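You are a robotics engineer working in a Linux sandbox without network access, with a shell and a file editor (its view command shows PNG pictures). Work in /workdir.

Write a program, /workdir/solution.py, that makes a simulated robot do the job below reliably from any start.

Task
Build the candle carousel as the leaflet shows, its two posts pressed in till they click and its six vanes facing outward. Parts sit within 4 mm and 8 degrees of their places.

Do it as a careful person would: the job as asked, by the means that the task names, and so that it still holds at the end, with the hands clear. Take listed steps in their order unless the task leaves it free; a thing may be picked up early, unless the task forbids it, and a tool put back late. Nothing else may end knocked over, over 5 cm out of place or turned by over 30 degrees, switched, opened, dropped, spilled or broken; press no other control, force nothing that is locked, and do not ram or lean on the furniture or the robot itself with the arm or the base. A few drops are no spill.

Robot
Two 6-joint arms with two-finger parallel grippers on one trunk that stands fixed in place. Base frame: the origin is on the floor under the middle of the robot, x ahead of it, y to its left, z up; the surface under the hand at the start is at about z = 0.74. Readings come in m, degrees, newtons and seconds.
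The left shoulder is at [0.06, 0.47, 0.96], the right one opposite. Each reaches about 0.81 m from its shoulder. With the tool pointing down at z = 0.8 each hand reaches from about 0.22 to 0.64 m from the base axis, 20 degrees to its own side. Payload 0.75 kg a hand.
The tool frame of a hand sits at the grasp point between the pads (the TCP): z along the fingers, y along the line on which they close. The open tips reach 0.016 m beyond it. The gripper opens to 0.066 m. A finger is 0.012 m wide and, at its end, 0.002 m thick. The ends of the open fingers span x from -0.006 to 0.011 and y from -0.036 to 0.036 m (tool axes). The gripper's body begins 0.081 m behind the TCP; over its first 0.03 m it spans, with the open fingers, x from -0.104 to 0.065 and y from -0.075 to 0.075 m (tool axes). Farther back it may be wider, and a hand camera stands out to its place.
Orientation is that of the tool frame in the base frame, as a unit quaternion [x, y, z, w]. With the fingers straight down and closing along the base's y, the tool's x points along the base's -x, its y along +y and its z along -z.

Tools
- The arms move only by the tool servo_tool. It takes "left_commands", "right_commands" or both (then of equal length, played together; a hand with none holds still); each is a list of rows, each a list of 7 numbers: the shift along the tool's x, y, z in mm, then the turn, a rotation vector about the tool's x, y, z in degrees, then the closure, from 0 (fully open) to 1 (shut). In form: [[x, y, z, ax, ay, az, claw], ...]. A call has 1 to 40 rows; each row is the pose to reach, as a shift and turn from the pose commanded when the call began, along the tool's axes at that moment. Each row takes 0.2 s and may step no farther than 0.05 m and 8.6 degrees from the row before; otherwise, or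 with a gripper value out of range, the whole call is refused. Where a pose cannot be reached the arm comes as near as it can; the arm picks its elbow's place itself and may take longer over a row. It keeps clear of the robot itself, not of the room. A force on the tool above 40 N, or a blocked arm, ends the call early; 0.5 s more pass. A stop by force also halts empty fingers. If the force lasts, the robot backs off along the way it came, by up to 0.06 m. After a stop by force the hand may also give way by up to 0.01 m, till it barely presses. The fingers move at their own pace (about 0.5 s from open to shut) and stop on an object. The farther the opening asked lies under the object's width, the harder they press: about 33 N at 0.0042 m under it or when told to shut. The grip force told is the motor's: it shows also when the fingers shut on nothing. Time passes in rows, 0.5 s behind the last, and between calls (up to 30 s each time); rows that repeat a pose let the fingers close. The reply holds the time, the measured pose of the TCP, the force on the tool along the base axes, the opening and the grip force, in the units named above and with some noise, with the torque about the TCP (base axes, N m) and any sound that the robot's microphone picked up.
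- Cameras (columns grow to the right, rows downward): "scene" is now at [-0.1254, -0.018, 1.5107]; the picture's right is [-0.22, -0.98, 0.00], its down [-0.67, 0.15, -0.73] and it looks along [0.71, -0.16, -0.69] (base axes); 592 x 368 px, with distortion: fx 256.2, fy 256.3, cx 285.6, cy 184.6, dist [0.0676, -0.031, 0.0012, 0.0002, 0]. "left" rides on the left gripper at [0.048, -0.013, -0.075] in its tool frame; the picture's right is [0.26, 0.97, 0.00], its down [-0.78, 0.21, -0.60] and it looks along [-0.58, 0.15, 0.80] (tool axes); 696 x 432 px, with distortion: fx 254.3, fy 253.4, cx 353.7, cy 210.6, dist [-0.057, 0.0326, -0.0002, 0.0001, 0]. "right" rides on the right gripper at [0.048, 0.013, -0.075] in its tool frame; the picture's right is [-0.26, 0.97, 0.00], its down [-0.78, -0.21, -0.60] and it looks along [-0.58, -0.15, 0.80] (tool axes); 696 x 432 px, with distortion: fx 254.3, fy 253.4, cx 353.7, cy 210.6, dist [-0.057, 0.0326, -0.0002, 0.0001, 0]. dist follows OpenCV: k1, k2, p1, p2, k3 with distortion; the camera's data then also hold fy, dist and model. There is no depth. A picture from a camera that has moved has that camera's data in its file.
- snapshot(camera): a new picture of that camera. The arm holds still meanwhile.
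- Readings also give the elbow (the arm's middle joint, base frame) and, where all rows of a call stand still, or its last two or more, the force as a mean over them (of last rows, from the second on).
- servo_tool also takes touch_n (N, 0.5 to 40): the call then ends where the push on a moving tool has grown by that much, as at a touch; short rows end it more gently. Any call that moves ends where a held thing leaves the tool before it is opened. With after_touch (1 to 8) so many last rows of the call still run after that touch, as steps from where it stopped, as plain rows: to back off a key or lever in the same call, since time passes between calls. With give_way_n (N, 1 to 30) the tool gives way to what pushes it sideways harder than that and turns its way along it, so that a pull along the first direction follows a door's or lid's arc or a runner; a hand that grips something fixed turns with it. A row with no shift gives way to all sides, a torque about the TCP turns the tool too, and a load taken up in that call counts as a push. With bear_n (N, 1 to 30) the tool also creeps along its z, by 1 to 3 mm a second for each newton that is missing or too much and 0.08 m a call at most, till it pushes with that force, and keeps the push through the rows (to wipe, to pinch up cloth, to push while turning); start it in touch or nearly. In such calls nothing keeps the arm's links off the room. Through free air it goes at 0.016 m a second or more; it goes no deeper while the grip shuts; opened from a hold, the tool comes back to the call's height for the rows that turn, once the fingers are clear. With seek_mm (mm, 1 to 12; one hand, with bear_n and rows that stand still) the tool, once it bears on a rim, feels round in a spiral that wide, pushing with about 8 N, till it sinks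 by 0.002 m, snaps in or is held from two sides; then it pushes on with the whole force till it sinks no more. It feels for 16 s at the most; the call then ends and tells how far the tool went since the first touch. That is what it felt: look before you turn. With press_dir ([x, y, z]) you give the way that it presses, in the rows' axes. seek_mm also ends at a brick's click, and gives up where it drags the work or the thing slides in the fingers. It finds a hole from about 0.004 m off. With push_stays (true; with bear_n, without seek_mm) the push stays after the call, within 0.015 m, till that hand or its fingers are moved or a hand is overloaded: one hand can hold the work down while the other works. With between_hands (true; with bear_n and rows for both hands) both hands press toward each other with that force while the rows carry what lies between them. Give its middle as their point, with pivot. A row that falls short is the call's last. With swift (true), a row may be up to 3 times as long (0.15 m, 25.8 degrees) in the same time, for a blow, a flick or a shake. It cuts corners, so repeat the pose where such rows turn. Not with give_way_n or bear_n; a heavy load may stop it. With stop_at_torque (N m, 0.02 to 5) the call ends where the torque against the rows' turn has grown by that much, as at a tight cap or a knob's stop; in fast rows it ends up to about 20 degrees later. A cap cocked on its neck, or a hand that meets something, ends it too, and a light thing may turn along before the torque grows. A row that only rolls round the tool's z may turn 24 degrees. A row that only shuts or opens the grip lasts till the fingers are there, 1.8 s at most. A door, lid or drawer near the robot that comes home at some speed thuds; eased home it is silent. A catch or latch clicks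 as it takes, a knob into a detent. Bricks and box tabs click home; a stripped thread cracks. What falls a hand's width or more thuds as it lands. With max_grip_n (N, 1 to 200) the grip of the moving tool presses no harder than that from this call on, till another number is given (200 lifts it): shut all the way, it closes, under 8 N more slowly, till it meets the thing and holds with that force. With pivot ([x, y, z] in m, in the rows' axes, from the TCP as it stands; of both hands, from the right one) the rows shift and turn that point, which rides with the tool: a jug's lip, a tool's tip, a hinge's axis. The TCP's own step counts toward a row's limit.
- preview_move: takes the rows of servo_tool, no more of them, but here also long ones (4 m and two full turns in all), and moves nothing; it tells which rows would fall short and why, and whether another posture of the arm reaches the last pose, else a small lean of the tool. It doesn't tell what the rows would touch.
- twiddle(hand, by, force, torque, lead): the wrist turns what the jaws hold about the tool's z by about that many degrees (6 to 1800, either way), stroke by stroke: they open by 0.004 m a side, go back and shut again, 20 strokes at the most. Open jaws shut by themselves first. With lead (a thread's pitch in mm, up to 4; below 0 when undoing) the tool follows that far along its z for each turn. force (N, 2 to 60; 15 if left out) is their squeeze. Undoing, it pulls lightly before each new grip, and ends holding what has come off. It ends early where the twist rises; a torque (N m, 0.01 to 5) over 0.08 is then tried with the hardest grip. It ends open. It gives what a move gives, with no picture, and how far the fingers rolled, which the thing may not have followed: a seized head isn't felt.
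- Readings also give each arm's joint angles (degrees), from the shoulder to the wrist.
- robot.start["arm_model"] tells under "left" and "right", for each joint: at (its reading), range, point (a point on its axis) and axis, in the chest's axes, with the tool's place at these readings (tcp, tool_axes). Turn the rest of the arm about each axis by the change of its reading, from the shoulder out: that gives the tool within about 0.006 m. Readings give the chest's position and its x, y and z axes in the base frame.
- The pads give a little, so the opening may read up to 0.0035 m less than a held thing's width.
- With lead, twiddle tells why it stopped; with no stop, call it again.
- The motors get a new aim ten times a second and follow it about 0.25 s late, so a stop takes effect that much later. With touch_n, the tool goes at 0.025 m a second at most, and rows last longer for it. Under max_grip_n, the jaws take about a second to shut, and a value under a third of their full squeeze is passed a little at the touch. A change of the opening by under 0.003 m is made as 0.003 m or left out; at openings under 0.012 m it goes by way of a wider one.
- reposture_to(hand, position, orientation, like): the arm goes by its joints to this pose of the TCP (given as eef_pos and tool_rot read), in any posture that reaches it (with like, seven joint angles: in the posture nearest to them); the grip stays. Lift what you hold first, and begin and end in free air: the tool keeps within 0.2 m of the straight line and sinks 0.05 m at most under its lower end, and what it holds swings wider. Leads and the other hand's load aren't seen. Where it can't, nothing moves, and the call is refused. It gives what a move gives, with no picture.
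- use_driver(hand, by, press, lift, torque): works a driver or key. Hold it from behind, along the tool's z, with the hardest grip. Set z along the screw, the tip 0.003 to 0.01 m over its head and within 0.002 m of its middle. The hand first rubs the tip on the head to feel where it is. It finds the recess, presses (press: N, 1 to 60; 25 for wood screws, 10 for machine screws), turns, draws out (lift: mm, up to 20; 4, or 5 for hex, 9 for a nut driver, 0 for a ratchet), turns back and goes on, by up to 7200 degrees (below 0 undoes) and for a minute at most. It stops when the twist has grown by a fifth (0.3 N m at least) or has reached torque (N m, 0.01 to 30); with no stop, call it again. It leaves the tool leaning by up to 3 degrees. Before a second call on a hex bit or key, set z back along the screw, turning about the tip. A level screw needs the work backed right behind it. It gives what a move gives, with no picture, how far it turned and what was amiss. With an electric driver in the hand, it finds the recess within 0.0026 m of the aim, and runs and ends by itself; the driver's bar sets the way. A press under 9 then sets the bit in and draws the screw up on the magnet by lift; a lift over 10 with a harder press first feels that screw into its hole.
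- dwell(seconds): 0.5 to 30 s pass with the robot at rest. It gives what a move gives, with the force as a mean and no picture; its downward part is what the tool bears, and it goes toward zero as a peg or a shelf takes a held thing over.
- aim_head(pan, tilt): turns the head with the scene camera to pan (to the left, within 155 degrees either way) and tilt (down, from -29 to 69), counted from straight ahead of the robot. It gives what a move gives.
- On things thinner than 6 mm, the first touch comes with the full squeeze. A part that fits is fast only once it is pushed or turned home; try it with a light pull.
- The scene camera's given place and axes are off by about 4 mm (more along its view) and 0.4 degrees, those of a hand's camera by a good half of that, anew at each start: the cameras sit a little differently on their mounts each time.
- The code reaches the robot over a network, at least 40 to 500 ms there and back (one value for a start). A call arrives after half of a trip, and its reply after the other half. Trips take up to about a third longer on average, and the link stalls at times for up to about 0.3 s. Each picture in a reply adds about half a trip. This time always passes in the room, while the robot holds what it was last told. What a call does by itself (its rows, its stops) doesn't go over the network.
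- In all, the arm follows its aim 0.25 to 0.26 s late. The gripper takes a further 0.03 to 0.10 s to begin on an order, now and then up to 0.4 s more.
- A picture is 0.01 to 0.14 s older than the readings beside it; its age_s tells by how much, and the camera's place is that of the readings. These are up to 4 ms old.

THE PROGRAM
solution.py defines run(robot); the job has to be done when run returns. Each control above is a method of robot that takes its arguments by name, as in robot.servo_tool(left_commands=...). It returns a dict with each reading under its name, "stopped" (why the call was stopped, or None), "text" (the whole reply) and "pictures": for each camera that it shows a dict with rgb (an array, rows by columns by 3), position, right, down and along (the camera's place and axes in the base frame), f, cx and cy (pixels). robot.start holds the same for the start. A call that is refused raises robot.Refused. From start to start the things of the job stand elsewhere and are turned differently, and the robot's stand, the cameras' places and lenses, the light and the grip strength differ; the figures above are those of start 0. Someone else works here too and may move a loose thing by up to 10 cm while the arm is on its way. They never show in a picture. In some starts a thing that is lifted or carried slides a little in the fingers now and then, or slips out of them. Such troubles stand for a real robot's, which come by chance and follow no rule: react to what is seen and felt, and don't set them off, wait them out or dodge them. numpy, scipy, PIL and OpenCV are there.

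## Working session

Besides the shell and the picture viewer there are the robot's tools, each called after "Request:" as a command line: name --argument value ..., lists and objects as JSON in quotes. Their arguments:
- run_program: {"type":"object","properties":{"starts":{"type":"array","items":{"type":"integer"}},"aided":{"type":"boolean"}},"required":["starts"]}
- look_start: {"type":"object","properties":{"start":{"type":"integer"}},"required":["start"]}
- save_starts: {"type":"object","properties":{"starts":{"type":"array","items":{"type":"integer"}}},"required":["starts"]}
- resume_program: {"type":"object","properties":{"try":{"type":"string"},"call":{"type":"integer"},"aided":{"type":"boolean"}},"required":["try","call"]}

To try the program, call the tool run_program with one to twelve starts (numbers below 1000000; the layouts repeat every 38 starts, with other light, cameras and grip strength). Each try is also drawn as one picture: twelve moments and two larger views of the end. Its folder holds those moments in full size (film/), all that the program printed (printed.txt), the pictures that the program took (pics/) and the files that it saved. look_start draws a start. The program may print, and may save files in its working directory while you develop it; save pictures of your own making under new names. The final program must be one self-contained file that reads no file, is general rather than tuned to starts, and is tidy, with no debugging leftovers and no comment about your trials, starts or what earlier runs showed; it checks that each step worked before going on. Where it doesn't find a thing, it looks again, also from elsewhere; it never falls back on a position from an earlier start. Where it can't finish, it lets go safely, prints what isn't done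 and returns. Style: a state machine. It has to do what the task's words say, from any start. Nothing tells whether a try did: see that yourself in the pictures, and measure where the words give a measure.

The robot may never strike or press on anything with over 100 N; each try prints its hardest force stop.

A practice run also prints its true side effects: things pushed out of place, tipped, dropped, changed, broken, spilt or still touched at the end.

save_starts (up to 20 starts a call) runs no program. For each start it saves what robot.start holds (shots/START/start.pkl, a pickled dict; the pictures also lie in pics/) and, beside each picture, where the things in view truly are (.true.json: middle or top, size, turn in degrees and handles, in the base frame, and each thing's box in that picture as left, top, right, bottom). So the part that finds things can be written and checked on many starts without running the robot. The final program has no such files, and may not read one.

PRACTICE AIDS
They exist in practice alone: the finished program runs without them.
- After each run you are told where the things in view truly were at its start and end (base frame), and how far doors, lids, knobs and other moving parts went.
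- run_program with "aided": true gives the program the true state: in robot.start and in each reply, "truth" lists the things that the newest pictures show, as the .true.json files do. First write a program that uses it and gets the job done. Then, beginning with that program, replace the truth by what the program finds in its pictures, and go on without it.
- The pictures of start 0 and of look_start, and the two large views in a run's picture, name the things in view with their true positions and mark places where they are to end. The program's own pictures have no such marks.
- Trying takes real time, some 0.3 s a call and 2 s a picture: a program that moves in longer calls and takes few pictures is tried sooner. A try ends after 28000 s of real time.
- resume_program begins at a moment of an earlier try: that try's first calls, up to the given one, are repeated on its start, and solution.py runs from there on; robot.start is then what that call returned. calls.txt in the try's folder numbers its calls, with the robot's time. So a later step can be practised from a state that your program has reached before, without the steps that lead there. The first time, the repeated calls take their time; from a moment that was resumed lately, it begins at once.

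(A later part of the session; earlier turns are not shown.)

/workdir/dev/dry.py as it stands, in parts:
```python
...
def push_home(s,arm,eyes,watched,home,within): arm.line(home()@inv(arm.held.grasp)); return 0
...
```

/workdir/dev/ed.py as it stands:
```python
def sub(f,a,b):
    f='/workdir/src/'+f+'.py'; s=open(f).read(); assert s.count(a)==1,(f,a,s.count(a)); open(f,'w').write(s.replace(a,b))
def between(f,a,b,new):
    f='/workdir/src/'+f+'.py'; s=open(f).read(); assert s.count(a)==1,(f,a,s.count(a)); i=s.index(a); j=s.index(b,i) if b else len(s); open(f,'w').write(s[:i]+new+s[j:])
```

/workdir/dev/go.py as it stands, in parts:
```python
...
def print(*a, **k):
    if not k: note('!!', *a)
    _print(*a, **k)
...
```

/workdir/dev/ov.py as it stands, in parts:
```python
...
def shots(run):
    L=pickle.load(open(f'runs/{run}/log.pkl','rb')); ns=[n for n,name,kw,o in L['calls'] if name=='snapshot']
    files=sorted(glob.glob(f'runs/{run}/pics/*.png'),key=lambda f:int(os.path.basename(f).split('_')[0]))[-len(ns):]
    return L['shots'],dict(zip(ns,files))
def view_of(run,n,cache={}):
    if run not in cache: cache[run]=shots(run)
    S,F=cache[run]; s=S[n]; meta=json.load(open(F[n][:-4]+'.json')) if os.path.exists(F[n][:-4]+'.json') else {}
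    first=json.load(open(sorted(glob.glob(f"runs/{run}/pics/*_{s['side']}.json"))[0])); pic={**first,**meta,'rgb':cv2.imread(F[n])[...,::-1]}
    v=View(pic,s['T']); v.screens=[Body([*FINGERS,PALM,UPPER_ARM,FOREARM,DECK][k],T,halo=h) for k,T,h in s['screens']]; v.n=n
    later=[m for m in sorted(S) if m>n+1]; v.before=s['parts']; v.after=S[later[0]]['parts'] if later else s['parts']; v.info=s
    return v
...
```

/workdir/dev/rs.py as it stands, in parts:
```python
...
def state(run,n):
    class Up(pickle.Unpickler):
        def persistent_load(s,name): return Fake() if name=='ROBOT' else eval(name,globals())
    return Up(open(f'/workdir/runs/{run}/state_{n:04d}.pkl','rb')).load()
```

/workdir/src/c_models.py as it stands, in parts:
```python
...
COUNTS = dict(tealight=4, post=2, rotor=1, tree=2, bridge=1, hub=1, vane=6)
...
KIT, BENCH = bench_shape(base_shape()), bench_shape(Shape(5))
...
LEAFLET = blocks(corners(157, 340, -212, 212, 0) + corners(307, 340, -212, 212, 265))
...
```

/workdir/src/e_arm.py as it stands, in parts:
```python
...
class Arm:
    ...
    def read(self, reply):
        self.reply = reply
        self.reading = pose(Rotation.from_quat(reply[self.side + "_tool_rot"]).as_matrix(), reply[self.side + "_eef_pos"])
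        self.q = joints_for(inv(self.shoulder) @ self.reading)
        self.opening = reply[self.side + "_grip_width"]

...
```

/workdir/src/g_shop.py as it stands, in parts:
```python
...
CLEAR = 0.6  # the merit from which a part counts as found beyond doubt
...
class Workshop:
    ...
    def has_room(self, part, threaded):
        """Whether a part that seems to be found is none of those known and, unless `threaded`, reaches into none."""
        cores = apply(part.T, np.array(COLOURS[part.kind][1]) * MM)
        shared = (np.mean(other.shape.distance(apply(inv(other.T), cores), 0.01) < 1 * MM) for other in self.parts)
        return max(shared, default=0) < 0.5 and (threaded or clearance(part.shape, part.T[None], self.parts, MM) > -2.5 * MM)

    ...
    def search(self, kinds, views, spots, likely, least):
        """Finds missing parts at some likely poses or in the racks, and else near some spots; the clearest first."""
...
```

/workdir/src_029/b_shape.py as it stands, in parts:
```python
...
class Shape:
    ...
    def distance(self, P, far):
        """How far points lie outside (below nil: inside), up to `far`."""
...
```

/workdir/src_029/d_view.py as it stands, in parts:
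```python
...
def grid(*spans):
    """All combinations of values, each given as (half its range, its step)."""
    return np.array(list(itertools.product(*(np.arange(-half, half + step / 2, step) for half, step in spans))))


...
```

```bash
cd /workdir; cat src/g_shop.py; cat dev/dry.py; cat dev/s1.py; cat dev/rs.py
```

```text
# ----------------------------------------------------------------------------- the workshop

CLEAR = 0.6  # the merit from which a part counts as found beyond doubt


class Part(Body):
    def __init__(self, kind, T):
        super().__init__(SHAPES[kind], T)
        self.kind = kind
        self.grasp = None   # its pose in the frame of the tool that holds it
        self.width = None   # where it is held
        self.seat = None    # where it has been built in
        self.parent = None  # the part that it rides on, at the pose `local`
        self.local = None
        self.clicked = False
        self.failures = 0   # of threading it in with the present grasp, or of pressing it home


class Workshop:
    """The robot and what it knows of the bench."""

    def __init__(self, robot):
        self.robot = robot
        self.arms = [Arm(robot, side) for side in SHOULDERS]
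        self.arms[0].other, self.arms[1].other = self.arms[::-1]
        self.kit, self.room = Body(KIT, np.eye(4)), Body(ROOM, np.eye(4))  # the kit holds the base till that may shift
        self.deck, self.base = Body(DECK, np.eye(4)), Part("base", np.eye(4))
        self.parts = []
        self.lost = []     # parts that are to be looked for, as they were last seen
        self.chance = np.random.default_rng(0)
        self.setbacks = 0  # in the step at hand; they make the choices vary
        self.unknown = [Body(HAZE, np.eye(4))]

    def carry(self):
        for arm in self.arms:
            if arm.held:
                arm.held.T = arm.tool() @ arm.held.grasp
        for part in sorted((part for part in self.parts if part.parent), key=lambda part: part.seat.number):
            part.T = part.parent.T @ part.local

    def things(self, *without):
        self.carry()
        return [self.kit, self.room, self.deck] + [part for part in (self.base, *self.parts) if part not in without]

    def obstacles(self, arm, *without):
        return self.things(arm.held, *without) + self.unknown + arm.other.bodies()

    def screen(self, view, doubt=0.0):
        """Tells a view where the robot stands in it; `doubt` widens the other arm's share."""
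        for arm in self.arms:
            for body in arm.bodies():
                own = view.arm is arm
                if not own or body.shape in FINGERS:
                    body.halo += 0 if own else doubt
                    view.screens.append(body)
        view.screens.append(self.deck)

    def find_kit(self):
        """Finds the mat with the base in the head's picture and makes that the world frame."""
        view = View(self.robot.snapshot(camera="scene")["pictures"]["scene"], hold=holding(4, 0.4))
        eye, start = view.T, pose(p=(0.48, 0, MAT_HEIGHT))
        kit = Body(KIT, start)
        view.free &= ~view.covered([body for arm in self.arms for body in arm.bodies()], 6)
        x, y, spin = grid((0.15, 0.01), (0.3, 0.01), (18 * DEG, 3 * DEG)).T
        cameras = start @ inv(pose(turn(Z, spin), start[:3, 3] + np.c_[x, y, 0 * x])) @ eye
        found = eye @ inv(view.best_camera(kit, cameras, 3)) @ start
        kit = Body(KIT, found, holding((20, 20, 2), (0.1, 0.1, 5)))
        fit([view], [kit], reaches=(6, 4, 3, 2, 2, 2))
        if agreement([view], kit)[0] < 0.45:
            return False
        self.deck.T = inv(kit.T)
        for arm in self.arms:
            arm.stand = self.deck.T @ arm.shoulder
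        return True

    def shoot(self, arm):
        """A picture of a hand's camera, placed by the kit in it, which also teaches the arm its errors."""
        picture = self.robot.snapshot(camera=arm.side)["pictures"][arm.side]
        arm.q = joints_for(inv(arm.shoulder) @ camera_pose(picture) @ inv(arm.mount))
        expected, J = arm.camera(arm.q)
        spread = np.sqrt(np.diag(J @ arm.doubt @ J.T))
        lost = spread[3:].max() > 0.4 * DEG
        view = View(picture, expected, holding(3 + 2 * spread[:3] / MM, 0.6 + 2 * spread[3:] / DEG), arm)
        self.screen(view, 4 * arm.other.vagueness())
        if lost:
            fingers, view.screens = view.screens, []
            view.free &= ~view.covered(fingers, 10)
            for slack, span, step in ((4, min(3 * spread[3:].max() / DEG, 9), 1), (2, 1, 0.5)):
                swing = turn(grid((span, step), (span, step), (span, 2 * step)) * DEG)
                view.T = view.best_camera(self.kit, view.T @ pose(swing), slack)
        known = [part for part in self.things() if isinstance(part, Part)]
        fit([view], [self.kit], known, (12, 10, 8, 6, 4, 3, 2, 2) if lost else (4, 3, 2, 2))
        share, count = agreement([view], self.kit, known)
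        view.hold = None
        if share > 0.6 and count > 100:
            arm.learn(arm.q, view.T, view.spread)
            expected = arm.camera(arm.q)[0]
            view.T = nudged(expected, STEADINESS @ np.linalg.solve(STEADINESS + view.spread, gap(view.T, expected)))
        else:
            view.T = expected
        view.screens = []
        self.screen(view, 4 * arm.other.vagueness())
        return view

    def travel(self, arm, q):
        obstacles, margins = self.obstacles(arm), (0.015, 0.006) if np.isfinite(q).all() else ()
        path = next(filter(None, (route(arm, q, obstacles, margin, self.chance) for margin in margins)), None)
        if path is None:
            raise Trouble(f"the {arm.side} arm finds no way")
        arm.follow(path, 0.7 if arm.held else 1.0)
        if norm(arm.tool()[:3, 3] - arm.tool(q)[:3, 3]) > 0.025:
            raise Trouble(f"the {arm.side} arm fell short")

    def park(self, arm):
        if np.abs(arm.q - arm.rest).max() > 10 * DEG:
            self.travel(arm, arm.rest)

    def whim(self, cost):
        return cost + 0.4 * min(self.setbacks, 4) * self.chance.random(np.shape(cost))

    def in_sight(self, arm, q, points):
        """For each posture, which points would lie in the picture of the hand's camera, and not behind its fingers."""
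        blank = View(self.robot.start["pictures"][arm.side], arm.lens())
        blank.free &= ~blank.covered(hand_bodies(np.eye(4), arm.opening)[:2], 15)
        uv, depth = blank.project(points, arm.tool(q) @ arm.lens())
        return blank.at(blank.free, uv, False) & (depth > 0.05)

    def vantage(self, arm, marks, unlike, more=()):
        """The posture from which the arm's camera sees some points well and crosswise to another, or None."""
        point = marks.mean(0)
        T = facing(point, (0.05, 0.08, 0.12, 0.18, 0.25), (5, 20, 35, 50))
        q = arm.solve(T)
        q, eye = (values[np.isfinite(q).all(1)] for values in (q, apply(T, arm.lens()[:3, 3])))
        cost = 0.4 * strain(q) + 8 * norm(eye - point) + 0.1 * norm(q - arm.q)
        cost = self.whim(cost + 2 * (unit(eye - point) @ unit(unlike - point)) ** 2)
        few, obstacles = np.argsort(cost)[:1000], self.obstacles(arm) + list(more)
        few = few[arm_room(arm, q[few], arm.opening, obstacles, 0.03, arm.held) > 0.025][:150]
        best, least = None, np.inf
        for i, hidden in zip(few, ~self.in_sight(arm, q[few], marks) if len(few) else ()):
            if cost[i] + 6 * hidden.mean() < least:
                for body in obstacles:
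                    if body is not arm.other.held:
                        hidden |= body.shape.hides(apply(inv(body.T), marks), apply(inv(body.T), eye[i]), body.halo)
                if cost[i] + 6 * hidden.mean() < least:
                    best, least = q[i], cost[i] + 6 * hidden.mean()
        return best

    def tour(self, arm, spots, distances, count, views):
        """Adds up to `count` pictures that show the spots best from where the views so far do not."""
        points = self.chance.permutation(spots)[:30]
        T = np.vstack([facing(point, distances, (50, 70, 85))[k % 3::3] for k, point in enumerate(points)])
        q = arm.solve(T)
        q = q[strain(q) < 1.5]
        q = q[::1 + len(q) // 1200]
        margin = 0.025 + min(2 * arm.vagueness(), 0.035)
        q = q[arm_room(arm, q, arm.opening, self.obstacles(arm), margin + 0.01, arm.held) > margin]
        rays = apply(arm.tool(q), arm.lens()[:3, 3])[:, None] - spots
        gain = self.in_sight(arm, q, spots) / (1 + (norm(rays) / 0.4) ** 4)
        counted = 0
        for _ in range(count if len(q) else 0):
            for view in views[counted:]:
                ray = view.T[:3, 3] - spots
                shown = view.at(view.free, view.project(spots)[0], False) & view.shows(spots, self.parts)
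                alike = np.maximum(np.sum(unit(rays) * unit(ray), -1), 0) ** 6
                gain = gain * (1 - shown / (1 + (norm(ray) / 0.5) ** 4) * (0.5 + 0.45 * alike))
            counted = len(views)
            worth = gain.sum(1) / (1 + 0.3 * strain(q) + 0.1 * norm(q - arm.q))
            self.travel(arm, q[np.argmax(worth)])
            views.append(self.shoot(arm))
            gain[np.argmax(worth)] = 0

    def judge(self, kind, T, views, doubt):
        """Fits a part, guessed within `doubt` mm, to the pictures; gives it with its merit."""
        part, bodies = Part(kind, T), [body for body in self.things() if body is not self.room]
        seeing = [views[i] for i in witnesses(views, apply(T, part.shape.middle + Z * 0.012), self.parts, 6)]
        if not seeing:
            return 0, part
        if kind in PERIODS:
            self.find_spin(part, seeing)
        part.prior, part.hold = part.T, holding(doubt, 8, lever=part.T[:3, :3] @ part.shape.middle)
        fit(seeing, [part], bodies, (5, 4, 3, 2, 2))
        part.hold = None
        merit, count = verdict(part, seeing, bodies)
        support = clearance(part.shape, part.T[None], self.things(), 0.02)[0]
        return merit * count / (count + 6) - 0.03 * max(support / MM - 1.5, 0), part

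    def has_room(self, part, threaded):
        """Whether a part that seems to be found is none of those known and, unless `threaded`, reaches into none."""
        cores = apply(part.T, np.array(COLOURS[part.kind][1]) * MM)
        shared = (np.mean(other.shape.distance(apply(inv(other.T), cores), 0.01) < 1 * MM) for other in self.parts)
        return max(shared, default=0) < 0.5 and (threaded or clearance(part.shape, part.T[None], self.parts, MM) > -2.5 * MM)

    def missing(self, kind):
        return COUNTS[kind] - sum(part.kind == kind for part in self.parts)

    def search(self, kinds, views, spots, likely, least):
        """Finds missing parts at some likely poses or in the racks, and else near some spots; the clearest first."""
        found = []

        def admit(least):
            for merit, part, threaded in sorted(found, key=lambda find: -find[0]):
                if merit > least and self.missing(part.kind) and self.has_room(part, threaded):
                    note("    admit", part.kind, merit, part.T[:3, 3] / MM, part.T[:3, 2])
                    self.parts.append(part)

        for kind in filter(self.missing, kinds):
            racked = [pose(turn(Z, spin * DEG), np.array(at) * MM) for *at, spin in RACKED.get(kind, ())]
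            found += [(*self.judge(kind, T, views, (3, 3, 0.5)), False) for T in racked]
            found += [(*self.judge(kind, T, views, 3), True) for T in likely(kind)]
            admit(CLEAR)
        for kind in filter(self.missing, kinds):
            shelves = [self.kit, self.base, *(part for part in self.parts if part.seat)]
            guessed = [(score, T) for score, T in guesses(kind, views, spots, [self.kit, self.base, *self.parts], shelves)
                       if clearance(SHAPES[kind], T[None], self.parts, MM) > -5 * MM]
            found += [(*self.judge(kind, T, views, 4), False) for T in distinct(kind, guessed, 8 + 6 * self.missing(kind))]
            admit(CLEAR)
        admit(least)
        return not any(map(self.missing, kinds))

    def refit(self, parts, views, holds, reaches=(6, 4, 3, 2, 2)):
        """Fits known parts to new pictures, and gives the merit of each."""
        bodies = [self.kit, self.deck, self.base, *self.parts]
        for part, hold in zip(parts, holds):
            part.prior, part.hold = part.T.copy(), hold
        fit(views, parts, bodies, reaches, [rider for part in parts for rider in self.riders(part) if rider.kind not in PERIODS])
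        for part in parts:
            part.hold = None
            if part.parent:
                part.local = inv(part.parent.T) @ part.T
            for arm in self.arms:
                if arm.held is part:
                    part.grasp = inv(arm.tool()) @ part.T
        self.carry()
        return [verdict(part, views, bodies) for part in parts]

    def riders(self, parent):
        return [part for part in self.parts if part.parent is parent]

    def survey(self, views, watched=()):
        """Follows the base, which may have slid or been moved, and some built parts, which may have leaned or spun."""
        self.base.T = pose(turn(Z, yaw_of(self.base.T)), self.base.T[:3, 3] * [1, 1, 0])
        hold = holding((1.5, 1.5, 0.3), (0.1, 0.1, 1.2))
        merit, count = self.refit([self.base], views, [hold], (8, 6, 4, 3, 2, 2))[0]
        self.base_merit = round(merit, 2), int(count)
        if merit < 0.35 and count > 80:
            near, evidence = self.base.T, [Evidence(view, "base", [self.kit], 3) for view in views[:6]]
            T = shifted(near, grid((0.11, 0.004), (0.11, 0.004), (0, 1)))
            T = T[np.argmax(sum(each.score(T)[:, 0] for each in evidence))] @ pose(turn(Z, np.arange(-60, 61, 2) * DEG))
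            self.base.T = T[np.argmax(sum(each.marks(T) for each in evidence))]
            better, count = self.refit([self.base], views, [hold / 4], (10, 8, 6, 4, 3, 2, 2))[0]
            note("  base sought", merit, better, count, gap(self.base.T, near) / U)
            self.base.T = self.base.T if better > 0.6 and count > 80 else near
            self.carry()
        for part in watched:
            shift = (1.5, 1.5, 1) if part.kind == "hub" else (0.5, 0.5, 1)
            if part.kind in PERIODS:
                self.find_spin(part, views)
            spin = 4 if part.kind in PERIODS else 0.01
            self.refit([part], views, [holding(shift, (2.5, 2.5, spin), part.T[:3, :3])], (8, 6, 4, 3, 2, 2))

    def find_spin(self, parent, views):
        """Sees how the rotor or the hub is turned, by its holes and by what rides on it."""
        spins, riders, held = np.arange(-180, 180, 2), self.riders(parent), [arm.held for arm in self.arms if arm.held]
        T, score = parent.T @ pose(turn(Z, spins * DEG)), -0.002 * np.abs(spins)
        for view in views:
            score = score + Evidence(view, parent.kind, (), 2, held).marks(T) / len(views)
            evidence = Evidence(view, riders[0].kind, (), 3, held) if riders else None
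            for rider in riders:
                score = score + evidence.score(T @ rider.local)[:, 0] / len(views)
        self.spin(parent, spins[np.argmax(score)] * DEG)

    def spin(self, part, by):
        """Takes the rotor or the hub to be turned farther about its axis, with all that rides on it."""
        part.T = part.T @ pose(turn(Z, by))
        if part.parent:
            part.local = inv(part.parent.T) @ part.T
        self.carry()

    def feel(self, arm, views):
        """Finds how a held part lies in the fingers, between which it may have slid and swung."""
        self.carry()
        part, tool = arm.held, arm.tool()
        pinch = apply(tool, TIP - Z * 0.004)

        def settled(T):
            part.grasp = inv(tool) @ T
            hold = holding((1.5, 0.5, 1.5), (1.5, 4, 1.5), tool[:3, :3], pinch - T[:3, 3])
            return self.refit([part], views, [hold], (8, 6, 4, 3, 2, 2))[0][0], part.T

        start = part.T
        merit, T = settled(start)
        if merit < 0.6:
            x, z, swing = grid((0.015, 0.003), (0.015, 0.003), (60 * DEG, 4 * DEG)).T
            tip = pose(p=TIP - Z * 0.004)
            tries = tool @ tip @ pose(turn(Y, swing), np.c_[x, 0 * x, z]) @ inv(tool @ tip) @ start
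            score = sum(Evidence(view, part.kind, (), 3).score(tries)[:, 0] for view in views)
            for k in np.argsort(-score)[:24:4]:
                better, there = settled(tries[k])
                if better > merit + 0.08:
                    merit, T = better, there
        part.grasp = inv(tool) @ T
        self.carry()
        return merit
"""dry.py RUN N [x y]: the state machine from a saved state with a perfect robot and no pictures; optionally moves a tealight"""
exec(open('dev/rs.py').read())
import traceback
LOG=[]
def note(*a):
    if a[0] in('fetch','aside','revolve','press','deliver') or 'Traceback' in str(a[0]): LOG.append(a)
def checkpoint(s):
    for a in LOG:
        if a[0]=='fetch': print('\n%s %s %.1f'%(a[1],a[2][0],a[3]),np.rint(a[5]).astype(int),a[7].round(1),end=' ')
        elif a[0]=='deliver': print('d%.1f/%.1f'%a[1:3],end=' ')
        elif a[0]=='revolve': print('rev %d*%s %s %s %.1f'%(a[2],a[3],a[4][0],a[5],a[6]),end=' ')
        elif a[0]=='press': print('press %.1f'%a[2],end=' ')
        else: print(*a,end=' ')
    LOG.clear(); sys.stdout.flush()
    if s.setbacks>5: s.state=None
CALLS=[0]
class Fake(Fake):
    def dwell(s,**k): pass
def send(arm,goals):
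    q=arm.q
    for aim in goals:
        for _ in range(3): q=np.clip(q,aim-lead(q,1),aim-lead(q,-1))
    arm.aim=np.array(goals[-1]); arm.q=q; CALLS[0]+=1
def grip(arm,opening,force=200):
    arm.claw=float(np.clip(1-opening/FULL_OPENING,0,1)); arm.opening=opening; CALLS[0]+=1
    if opening==0 and S.state!='click': arm.opening=S.w-.001
def bear(arm,force): arm.clicks+=norm(force)>15; arm.reply={arm.side+'_mean force':0}
Arm.send,Arm.grip,Arm.bear=send,grip,bear; Arm.relax=lambda arm:None
_close=Hands.close_on
def close_on(s,arm,part,G,width): s.w=width; return _close(s,arm,part,G,width)
Hands.close_on=close_on
def refit(s,parts,*a,**k):
    for p in parts: p.prior=p.T
    return [(1,100)]*len(parts)
def shoot(s,arm): CALLS[0]+=1; return Frame(arm.tool()@arm.lens())
Workshop.shoot=shoot; Workshop.refit=refit; Workshop.find_spin=lambda *a:None; Workshop.feel=lambda s,*a:(s.carry(),1)[1]
def push_home(s,arm,eyes,watched,home,within): arm.line(home()@inv(arm.held.grasp)); return 0
Hands.push_home=push_home
def confirm(s,part,*a):
    if s.state=='set_down': print('laid',(apply(part.T,part.shape.middle)/MM).round(),part.T[:3,2].round(1),end=' ')
Hands.confirm=confirm
def upgraded(old):
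    s=Builder(Fake()); s.deck.T=old.deck.T; s.unknown=[]; s.kit.shape=BENCH; s.located=True
    for a,b in zip(s.arms,old.arms): a.stand,a.errors,a.doubt,a.q,a.opening=b.stand,b.errors,b.doubt,b.q,b.opening; a.aim=a.q
    for p in old.parts:
        p=Part(p.kind,p.T)
        if p.kind=='tree' and p.T[2,2]>.9: p.T[2,3]=.009
        if s.has_room(p): s.parts.append(p)
    return s
if sys.argv[0].endswith('dry.py'):
    S=upgraded(state(sys.argv[1],int(sys.argv[2]))); t=time.time()
    if len(sys.argv)>3:
        S.loose('tealight')[-1].T=pose(p=(float(sys.argv[3])*MM,float(sys.argv[4])*MM,0))
    def take_stock(s): s.setbacks=9; print('\nmissing',s.kind); return 'choose'
    Builder.take_stock=take_stock
    S.run(); pickle.dump([(p.kind,p.T) for p in S.parts],open('/tmp/dry.pkl','wb')); print('calls',CALLS,'cpu %.0f'%(time.time()-t))
"""s1.py RUN N kind : replays the stock search with the pictures of a run up to call N"""
exec(open('dev/ov.py').read())
def stock(run,n0,n,kinds):
    s=state(run,n); S=shots(run)[0]; views=[view_of(run,k) for k in sorted(S) if n0<k<=n]
    s.parts=[p for p in s.parts if p.kind not in kinds or p.seat]
    if n0<10: s.kit.shape=KIT
    return s,views
if sys.argv[0].endswith('s1.py'):
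    run,n0,n=sys.argv[1],int(sys.argv[2]),int(sys.argv[3]); kinds=sys.argv[4].split(',')
    s,views=stock(run,n0,n,kinds+sys.argv[5:]); spots=grid((0.24,0.04),(0.42,0.04),(0,1)); spots=spots[LEAFLET.distance(spots+Z*0.015,0.01)>0]
    J=s.judge
    def judge(kind,T,views,doubt):
        m,p=J(kind,T,views,doubt)
        if m>.35: print('  ',kind,(T[:3,3]/MM).round(),'->',(p.T[:3,3]/MM).round(1),p.T[:3,2].round(2),'%.2f'%m)
        return m,p
    s.judge=judge
    for kind in kinds: print(kind,s.search(kind,views,spots),[np.rint(p.T[:3,3]/MM).tolist() for p in s.parts if p.kind==kind])
"""offline access to a saved state: s=state(run,n)"""
import sys; __name__='p'; exec(open('dev/p1.py').read())
def state(run,n):
    class Up(pickle.Unpickler):
        def persistent_load(s,name): return Fake() if name=='ROBOT' else eval(name,globals())
    return Up(open(f'/workdir/runs/{run}/state_{n:04d}.pkl','rb')).load()
```

```bash
cd /workdir; cat > /tmp/e.py <<'EOF'
exec(open('/workdir/dev/ed.py').read())
s=open('dev/dry.py').read()
s=s.replace("def push_home(s,arm,eyes,watched,home,within):","def push_home(s,arm,look,home,within):")
s=s.replace("if s.has_room(p): s.parts.append(p)","if s.has_room(p,False): s.parts.append(p)")
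open('dev/dry.py','w').write(s)
open('dev/s1.py','w').write('''"""s1.py RUN N0 N kinds : replays the stock search with the pictures of a run up to call N"""
exec(open('dev/ov.py').read())
def stock(run,n0,n,kinds):
    s=state(run,n); S=shots(run)[0]; views=[view_of(run,k) for k in sorted(S) if n0<k<=n]
    s.parts=[p for p in s.parts if p.kind not in kinds or p.seat]
    if n0<10: s.kit.shape=KIT
    return s,views
if sys.argv[0].endswith('s1.py'):
    run,n0,n=sys.argv[1],int(sys.argv[2]),int(sys.argv[3]); kinds=list(COUNTS) if sys.argv[4]=='all' else sys.argv[4].split(',')
    s,views=stock(run,n0,n,kinds+sys.argv[5:]); spots=grid((0.24,0.04),(0.42,0.04),(0,1)); spots=spots[LEAFLET.distance(spots+Z*0.015,0.01)>0]
    kinds=sorted(kinds,key=lambda kind: kind not in ("post","tree","bridge"))
    def note(*a): print(*[np.round(x,2) if not isinstance(x,str) else x for x in a])
    t=time.time(); print(len(views),'views',s.search(kinds,views,spots,lambda k:[],CLEAR),'%.0f s'%(time.time()-t))
''')
EOF
python /tmp/e.py; cat dev/p1.py | head -30; ls runs | tail -15; export OMP_NUM_THREADS=1; (timeout 550 python dev/s1.py 029_start57 0 63 all > /tmp/s57.txt 2>&1 &) ; timeout 550 python dev/dry.py 029_start64 225 209 259; cat /tmp/s57.txt
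```

```text
exec(open('dev/lib2.py').read())
def note(*a): pass
class Fake:
    start=pickle.load(open('shots/3/start.pkl','rb'))
def staged(by,upto,bx=.48,spin=0):
    """a builder with all seats before `upto` filled and the racked parts at home"""
    s=Builder(Fake()); s.deck.T=inv(pose(p=(bx,by,MAT_HEIGHT))); s.unknown=[]; s.kit.shape=BENCH
    for a in s.arms: a.stand=s.deck.T@a.shoulder; a.q=a.rest
    for seat in SEATS[:upto]:
        p=Part(seat.kind,s.home(seat)@pose(turn(Z,spin*(seat.kind in PERIODS)))); p.seat,p.parent,p.clicked=seat,s.parent_of(seat),True; p.local=inv(p.parent.T)@p.T; s.parts.append(p)
    for kind in ('post','tree','bridge','rotor'):
        for *at,_ in RACKED[kind][:COUNTS[kind]-len(s.built(kind))]: s.parts.append(Part(kind,pose(p=np.array(at)*MM)))
    if not s.built('hub'): s.parts.append(Part('hub',pose(p=(.015,.175,0))))
    return s
def desc(G): return '%s/%s'%(np.rint(apply(G,TIP)/MM).astype(int),G[:3,2].round(1))
def chain(s,kind,part,verbose=True):
    grasps,spins=GRASPS[kind],SYMMETRY[kind]; goals=s.goals(part,True); later,where=s.prospects(kind,goals); best=(np.inf,)
    for a,arm in enumerate(s.arms):
        c=reaching(arm,part.T@spins,grasps,RISE,s.things(part)); t=c+later[a][:,None]; i,k=np.unravel_index(np.argmin(t),t.shape)
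        if t[i,k]<best[0]: best=(t[i,k],a,i,c[i,k])
    if len(best)==1: return 'none'
    tot,a,i,c=best; out='%.1f pick %s %.1f %s'%(tot,'LR'[a],c,desc(grasps.T[i])); pairs=pairings(kind)[0].min(2); spin=goals[where[a,i]][1].spin
    for _ in range(3):
        p=HANDOVER+grasps.cost[i]+pairs[i]+later[1-a]
        if p.min()<=later[a,i]+1e-9: j=np.argmin(p); out+=' >%.1f %s'%(pairs[i,j],desc(grasps.T[j])); a,i=1-a,j
    return out+' end %.1f spin %d'%(later[a,i],spin/DEG)
if __name__=='__main__':
  for kind,upto in eval(sys.argv[1]):
    for by in (-.158,-.108,-.058,-.008,.042):
        s=staged(by,upto); t=time.time(); print(kind,upto,by,chain(s,kind,s.loose(kind)[-1]),'%.0fs'%(time.time()-t))
027_start2
027_start31
027_start9
028_start46
028_start52
029_start38
029_start40
029_start41
029_start43
029_start55
029_start57
029_start64
029_start69
029_start84
029_start90

tealight r 0.3 [0 0 9] [-0. -0. -1.] d0.0/inf 
tealight r 0.4 [0 0 9] [-0.  0. -1.] d0.0/inf 
tealight r 0.6 [0 0 9] [ 0.1  0.1 -1. ] d0.0/inf 
tealight l inf [1 0 9] [ 0.8  0.  -0.6] make_way: no hand reaches a tealight

tealight l inf [1 0 9] [ 0.8  0.  -0.6] make_way: no hand reaches a tealight

tealight l inf [1 0 9] [ 0.8  0.  -0.6] make_way: no hand reaches a tealight

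tealight l inf [1 0 9] [ 0.8  0.  -0.6] make_way: no hand reaches a tealight

tealight l inf [1 0 9] [ 0.8  0.  -0.6] make_way: no hand reaches a tealight

tealight l inf [1 0 9] [ 0.8  0.  -0.6] make_way: no hand reaches a tealight
calls [72] cpu 7
```

```bash
cd /workdir; cat /tmp/s57.txt; grep -v '^  ' runs/029_start64/notes.txt | cut -c1-260 | head -70; cat src/f_plan.py
```

```text
== look_round n=0 t=0 cpu=1
== choose n=4 t=6.7 cpu=3
== take_stock n=4 t=6.7 cpu=3
[('post', [100.0, 320.0, 4.0]), ('post', [101.0, 270.0, 4.0]), ('tree', [101.0, 165.0, 9.0]), ('tree', [101.0, 215.0, 9.0]), ('bridge', [110.0, -225.0, 12.0]), ('tealight', [163.0, 289.0, -1.0]), ('tealight', [-124.0, 187.0, -0.0]), ('tealight', [-181.0, 239.0
== choose n=43 t=84.9 cpu=116
== fetch n=43 t=84.9 cpu=116
fetch tealight right 0.325 [-169.44   80.01   -0.23] [0. 0. 9.] [ 0.  0. -1.] [ 0.01 -0.03 -1.  ]
== deliver n=53 t=130.0 cpu=118
deliver 0.000 inf
== build_in n=53 t=130.0 cpu=118
== choose n=98 t=171.5 cpu=121
== fetch n=98 t=171.5 cpu=121
fetch tealight right 0.482 [-123.91  187.28   -0.09] [0.04 0.17 9.02] [ 0.04  0.17 -0.98] [ 0.07  0.14 -0.99]
== deliver n=115 t=195.5 cpu=123
deliver 0.000 inf
== build_in n=115 t=195.5 cpu=123
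== choose n=140 t=225.4 cpu=125
== fetch n=140 t=225.4 cpu=125
fetch tealight right 0.751 [-181.47  238.89    0.2 ] [-0.   -0.34  9.06] [-0.   -0.34 -0.94] [ 0.09  0.28 -0.95]
== deliver n=152 t=245.1 cpu=126
deliver 0.011 inf
== build_in n=152 t=245.1 cpu=126
== choose n=176 t=273.9 cpu=128
== fetch n=176 t=273.9 cpu=128
fetch tealight left inf [163.26 288.89  -1.22] [0.77 0.   9.36] [ 0.77  0.   -0.64] [ 0.76 -0.1  -0.65]
== make_way n=176 t=273.9 cpu=128
aside post left 2.175 [100.32 320.32   4.  ] [ -0.    -5.91 103.96] [-0.   -0.98 -0.17]
== set_down n=198 t=308.6 cpu=131
== choose n=210 t=330.4 cpu=132
== fetch n=210 t=330.4 cpu=132
fetch tealight left 41.849 [163.26 288.89  -1.22] [ 0.32 -0.56  9.23] [ 0.32 -0.56 -0.77] [ 0.25 -0.61 -0.75]
!! fetch: a tealight is not where it was
== mend n=213 t=340.0 cpu=132
== choose n=216 t=343.1 cpu=132
== seek n=216 t=343.1 cpu=132
== choose n=225 t=357.8 cpu=137
== fetch n=225 t=357.8 cpu=137
fetch tealight left inf [209.26 259.23  -0.46] [0.77 0.   9.36] [ 0.77  0.   -0.64] [ 0.72  0.22 -0.66]
== make_way n=225 t=357.8 cpu=137
!! make_way: no hand reaches a tealight
== mend n=225 t=357.8 cpu=137
== choose n=228 t=364.9 cpu=137
== fetch n=228 t=364.9 cpu=137
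fetch tealight left inf [209.26 259.23  -0.46] [0.77 0.   9.36] [ 0.77  0.   -0.64] [ 0.72  0.22 -0.66]
== make_way n=228 t=364.9 cpu=137
!! make_way: no hand reaches a tealight
== mend n=228 t=364.9 cpu=138
== choose n=230 t=367.4 cpu=138
== fetch n=230 t=367.4 cpu=138
fetch tealight left inf [209.26 259.23  -0.46] [0.77 0.   9.36] [ 0.77  0.   -0.64] [ 0.72  0.22 -0.66]
== make_way n=230 t=367.4 cpu=138
!! make_way: no hand reaches a tealight
== mend n=230 t=367.4 cpu=138
== choose n=231 t=369.1 cpu=139
== fetch n=231 t=369.1 cpu=139
fetch tealight left inf [209.26 259.23  -0.46] [0.77 0.   9.36] [ 0.77  0.   -0.64] [ 0.72  0.22 -0.66]
== make_way n=231 t=369.1 cpu=139
!! make_way: no hand reaches a tealight
== mend n=231 t=369.1 cpu=139
== choose n=232 t=370.7 cpu=139
== fetch n=232 t=370.7 cpu=139
fetch tealight left inf [209.26 259.23  -0.46] [0.77 0.   9.36] [ 0.77  0.   -0.64] [ 0.72  0.22 -0.66]
== make_way n=232 t=370.7 cpu=139
!! make_way: no hand reaches a tealight
== mend n=232 t=370.7 cpu=140
== choose n=232 t=370.7 cpu=140
== fetch n=232 t=370.7 cpu=140
fetch tealight left inf [209.26 259.23  -0.46] [0.77 0.   9.36] [ 0.77  0.   -0.64] [ 0.72  0.22 -0.66]
== make_way n=232 t=370.7 cpu=140
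!! make_way: no hand reaches a tealight
# ----------------------------------------------------------------------------- grasps and room to move

BACK_OFF = 0.04
PLAY = 0.011  # how much wider than a thing the fingers open
NOTCH = 0.009  # the opening with which they push a round thing
SWAY = 0.025  # how far a slender thing may lean in its hole
TURNS = pose(turn(Z, np.arange(24) * 15 * DEG))
SYMMETRY = dict(tealight=TURNS, post=TURNS, rotor=TURNS, tree=TURNS, hub=TURNS, bridge=TURNS[::12], vane=TURNS[:1])
Grasp = collections.namedtuple("Grasp", "T width cost firm")


def pinches(point, width, tilts, depths, R=np.eye(3), cost=0.0, firm=True, sides=(0,)):
    """Tool poses that close along R's y on a point, leaning from R's -z, with the tips `depths` mm past it."""
    for tilt, depth, side in itertools.product(tilts, depths, sides):
        axes = R @ turn(Y, tilt * DEG) @ turn(Z, side * DEG) @ DOWN
        T = pose(axes, np.array(point) * MM - axes @ (TIP - Z * depth * MM))
        yield Grasp(T, width * MM, cost + 0.15 * (max(depths) - depth) + 0.3 * abs(tilt) / 90, firm)


def grasps_of(kind):
    slight, steep, any_way = np.arange(-50, 51, 10), np.arange(-60, 61, 15), np.arange(-180, 180, 20)
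    across, both = turn(Z, 90 * DEG), (0, 180)
    if kind == "tealight":
        found = [*pinches((0, 0, 10), 38, slight, (1, 3)),
                 *pinches((0, 0, 6), 38, 180 + slight, (2,), firm=False)]
    elif kind == "post":
        found = [g for z in (35, 60, 85, 105) for g in pinches((0, 0, z), 16, any_way, (6,))]
    elif kind == "rotor":
        found = [g for z in (50, 85) for g in pinches((0, 0, z), 14, any_way, (6,))]
    elif kind == "tree":
        found = [g for z, width, cost in ((13, 22.5, 0.2), (25, 18, 0), (37, 13, 0.2))
                 for g in pinches((0, 0, z), width, np.arange(-170, 180, 10), (5,), cost=cost)]
    elif kind == "bridge":
        found = [g for y in (-50, -25, 0, 25, 50)
                 for g in pinches((0, y, 4.4), 24, steep, (2,), across, abs(y) / 50, sides=both)]
    elif kind == "hub":
        found = [*pinches((0, 0, 24), 19.2, np.arange(-70, 71, 10), (5,)),
                 *pinches((34, 0, 7.6), 15.2, (60, 90, 120), (4,), turn(X, 90 * DEG), 1.0, False, both)]
    else:
        found = [*pinches((0, 0, 28), 11.7, slight, (5,), sides=both),
                 *pinches((0, 0, 24), 11.7, any_way[np.abs(any_way) > 50], (4,), cost=0.5, firm=False, sides=both)]
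        for tilt, y, z in ((-80, 1.5, 35), (-70, 0.7, 33.7), (-60, 0, 32.3), (-50, -1, 30.7), (-40, -2, 29.4), (-30, 1, 30),
                           (-20, 0, 30), (-10, -2.5, 29.5), (0, -4.5, 29.5), (15, -5.7, 30), (35, -5.7, 31.5)):
            found += pinches((0, y, z), 11.7, (tilt,), (0,), across, 0.4 + abs(tilt + 30) / 60, sides=both)
        for R in (np.eye(3), across):
            found += pinches((0, 0, 7), 6.8, any_way[np.abs(any_way) > 70], (3,), R, 0.5, False, both)
        for x in (32, 50):
            found += pinches((x, 0, BLADE_HEIGHT), 2, any_way, (3,), BLADE @ turn(X, 90 * DEG), 0.5, False, both)
    found = Grasp(*map(np.array, zip(*found)))
    fits = hand_room(found.T, found.width + PLAY, [Body(SHAPES[kind], np.eye(4))], 2 * MM) > 0.5 * MM
    return Grasp(*(values[fits] for values in found))


def clearance(shape, T, obstacles, far):
    """For each pose of a shape, how far it stays from the obstacles, up to `far`.

    A slender thing could pass between the skin points of the robot's coarse shapes, so its spine is tried as well.
    """
    least = np.full(len(T), far)
    for body in obstacles:
        local = inv(body.T) @ T
        near = np.flatnonzero(body.shape.distance(apply(local, shape.middle), shape.radius + far) < shape.radius + far)
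        for some in np.array_split(near, 1 + len(near) // 100) if len(near) else ():
            distance = body.shape.distance(apply(local[some], shape.skin).reshape(-1, 3), far)
            least[some] = np.minimum(least[some], distance.reshape(len(some), -1).min(1))
            if shape.step > 5 and len(body.shape.spine):
                radius, height = body.shape.spine.T
                distance = shape.distance(apply(inv(local[some]), np.outer(height, Z)).reshape(-1, 3), far + 0.015)
                least[some] = np.minimum(least[some], (distance.reshape(len(some), -1) - radius - SWAY * height).min(1))
    return least


def hand_room(T, opening, obstacles, far):
    apart = np.multiply.outer(opening * np.ones(len(T)) / 2, Y)
    room = clearance(PALM, T, obstacles, far + 5 * MM) - 5 * MM
    for shape, side in zip(FINGERS, (1, -1)):
        on = room > 0
        room[on] = np.minimum(room[on], clearance(shape, T[on] @ pose(p=side * apart[on]), obstacles, far))
    return room


GRASPS = {kind: grasps_of(kind) for kind in COUNTS}
PUSHES = Grasp(*map(np.array, zip(*(  # the fingertips a little short of a tree, to push it along its x
    push for x, z in ((-18, 13), (-15, 24)) for push in
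    pinches((x, 0, z), (NOTCH - PLAY) / MM, np.arange(-85, -39, 5), (0,), sides=(0, 180))))))


def arm_room(arm, q, opening, obstacles, far, load=None):
    """How far the arm, and a part that it holds, stay from the obstacles and from its own shoulder at each posture."""
    upper, fore, tool = arm.links(q)
    wrist, tip = apply(tool, -Z * HAND) - upper[:, :3, 3], (tool - upper)[:, :3, 3]
    room = np.min([hand_room(tool, opening, obstacles, far), norm(wrist[:, :2]) - 0.08, norm(tip) - 0.2], 0)
    for shape, T in [(FOREARM, fore), (UPPER_ARM, upper)] + ([(load.shape, tool @ load.grasp)] if load else []):
        on = room > 0
        room[on] = np.minimum(room[on], clearance(shape, T[on], obstacles, far))
    return room


def strain(q):
    """How awkward postures are: stretched, with the wrist straight or twisted, or near a joint's end."""
    q = q / DEG
    cost = (np.maximum(56 - q[..., 2], 0) / 11) ** 2 + (np.maximum(32 - q[..., 4], 0) / 12) ** 2
    cost += (q[..., 3] / 90) ** 2 + (q[..., 5] / 200) ** 2 + (np.maximum(np.abs(q[..., 5]) - 145, 0) / 15) ** 2
    return np.nan_to_num(cost + (np.maximum(q[..., 4] - 105, 0) / 10) ** 2, nan=np.inf)


def backed(T, by=BACK_OFF):
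    return T @ pose(p=-Z * by)


def reaching(arm, places, grasps, rise, obstacles, care=1):
    """The cost of each grasp (rows) on a part at each place (columns); `care` weighs awkward postures.

    The hand has to get there open, straight along its fingers, and to move the part by `rise`.
    """
    T = places[None] @ grasps.T[:, None]
    q = arm.solve(np.stack([T, backed(T, BACK_OFF / 2), backed(T), shifted(T, rise)], 2))
    cost = care * (strain(q).max(2) + 0.5 * strain(q[:, :, 0]))
    for mishap in arm.mishaps:
        cost += 2.5 * np.exp(-np.sum(((T - mishap) / [0.5, 0.5, 0.5, 0.02]) ** 2, (2, 3)))
    cost[~(np.abs(q - q[:, :, :1]).max((2, 3)) < 50 * DEG)] = np.inf
    opening = np.broadcast_to(grasps.width[:, None] + PLAY, cost.shape)
    for stage, least in enumerate((0.6 * MM, 2 * MM, 5 * MM, 2 * MM)):
        on = np.isfinite(cost)
        room = arm_room(arm, q[:, :, stage][on], opening[on], obstacles, least + 4 * MM)
        cost[on] += np.where(room > least, ((least + 4 * MM - room) / (4 * MM)) ** 2, np.inf)
    return cost


@functools.cache
def pairings(kind):
    """The cost of one hand with each grasp meeting the other with each grasp, at each of the part's like turns."""
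    grasps, spins = GRASPS[kind], SYMMETRY[kind][::3] if len(SYMMETRY[kind]) > 2 else SYMMETRY[kind]
    cost = np.full((len(grasps.T), len(grasps.T), len(spins)), np.inf)
    if kind != "tealight":
        for i, (T, width) in enumerate(zip(grasps.T, grasps.width)):
            cost[i] = meeting(T, width, spins[None] @ grasps.T[:, None], grasps.width[:, None])
    return cost, spins


def meeting(T, width, others, widths):
    """The cost of a hand at T meeting a second one at each of the other poses, on the same part."""
    apart = angle(others[..., :3, 2], T[:3, 2]) / DEG
    cost = np.where(apart > 65, (np.maximum(110 - apart, 0) / 45) ** 2, np.inf)
    openings = np.broadcast_to(widths + PLAY, cost.shape)
    for first, second in ((T, others), (T, backed(others, 0.02)), (backed(T, 0.02), others)):
        on = np.isfinite(cost)
        room = hand_room(second[on], openings[on], hand_bodies(first, width + PLAY), 12 * MM)
        cost[on] += np.where(room > 4 * MM, ((12 * MM - room) / (8 * MM)) ** 2, np.inf)
    return cost


def route(arm, goal, obstacles, margin, chance):
    """Joint postures that lead the arm clear of the obstacles to a goal, or None."""
    levers = np.array([0.6, 0.6, 0.45, 0.2, 0.2, 0.12])
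    ends = np.array([arm.q, goal])
    at_ends, places = arm_room(arm, ends, arm.opening, obstacles, margin, arm.held), arm.tool(ends)[:, :3, 3]

    def clear(a, b):
        q = np.linspace(a, b, 2 + int(np.abs(b - a) @ levers / 0.014))[1:]
        from_ends = norm(arm.tool(q)[:, None, :3, 3] - places)
        needed = np.minimum((np.minimum(at_ends, 0.8 * at_ends) - 1 * MM + margin * from_ends / 0.15).min(1), 0.9 * margin)
        return all(np.all(arm_room(arm, q[k::4], arm.opening, obstacles, margin, arm.held) > needed[k::4])
                   for k in range(min(4, len(q))))

    def shortened(path):
        if len(path) < 3:
            return path[1:]
        k = next(k for k in range(len(path) - 1, 0, -1) if k == 1 or clear(path[0], path[k]))
        return [path[k]] + shortened(path[k:])

    if clear(*ends):
        return [goal]
    trees = [[[q]] for q in ends]  # the ways that lead out from either end
    for attempt in range(300):
        own, other = trees[attempt % 2], trees[1 - attempt % 2]
        way = own[chance.integers(len(own))]
        if chance.random() < 0.5:
            T = backed(arm.tool(way[-1]), chance.uniform(0, 0.06))
            q = arm.solve(shifted(T, chance.normal(size=3) * 0.015 + Z * chance.uniform(0, 0.08)))
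        else:
            lift = chance.uniform(0, 30) * np.array([0, -1, 0.4, 0, 0.3, 0])
            q = np.clip(way[-1] + (lift + chance.normal(size=6) * min(attempt / 4, 15)) * DEG, *LIMITS)
        if np.isfinite(q).all() and clear(way[-1], q):
            own.append(way + [q])
            for meet in (other[0], other[-1], max(other, key=lambda way: arm.tool(way[-1])[2, 3]))[:len(other)]:
                if clear(q, meet[-1]):
                    path = own[-1] + meet[::-1]
                    return shortened(path[::-1] if attempt % 2 else path)
    return None


def facing(point, distances, elevations, rolls=(0, 45, -45, 90, -90, 180)):
    """Tool poses from which the hand's camera sees a point beyond the fingertips."""
    ways = itertools.product(np.arange(0, 360, 20), elevations, rolls, distances)
    azimuth, elevation, roll, distance = np.array(list(ways), float).T
    R = euler("ZYZ", azimuth * DEG, (elevation - 90) * DEG, roll * DEG) @ DOWN
    return pose(R, point - (R @ np.c_[0.02 + 0 * distance, 0 * distance, distance][..., None])[..., 0])
```

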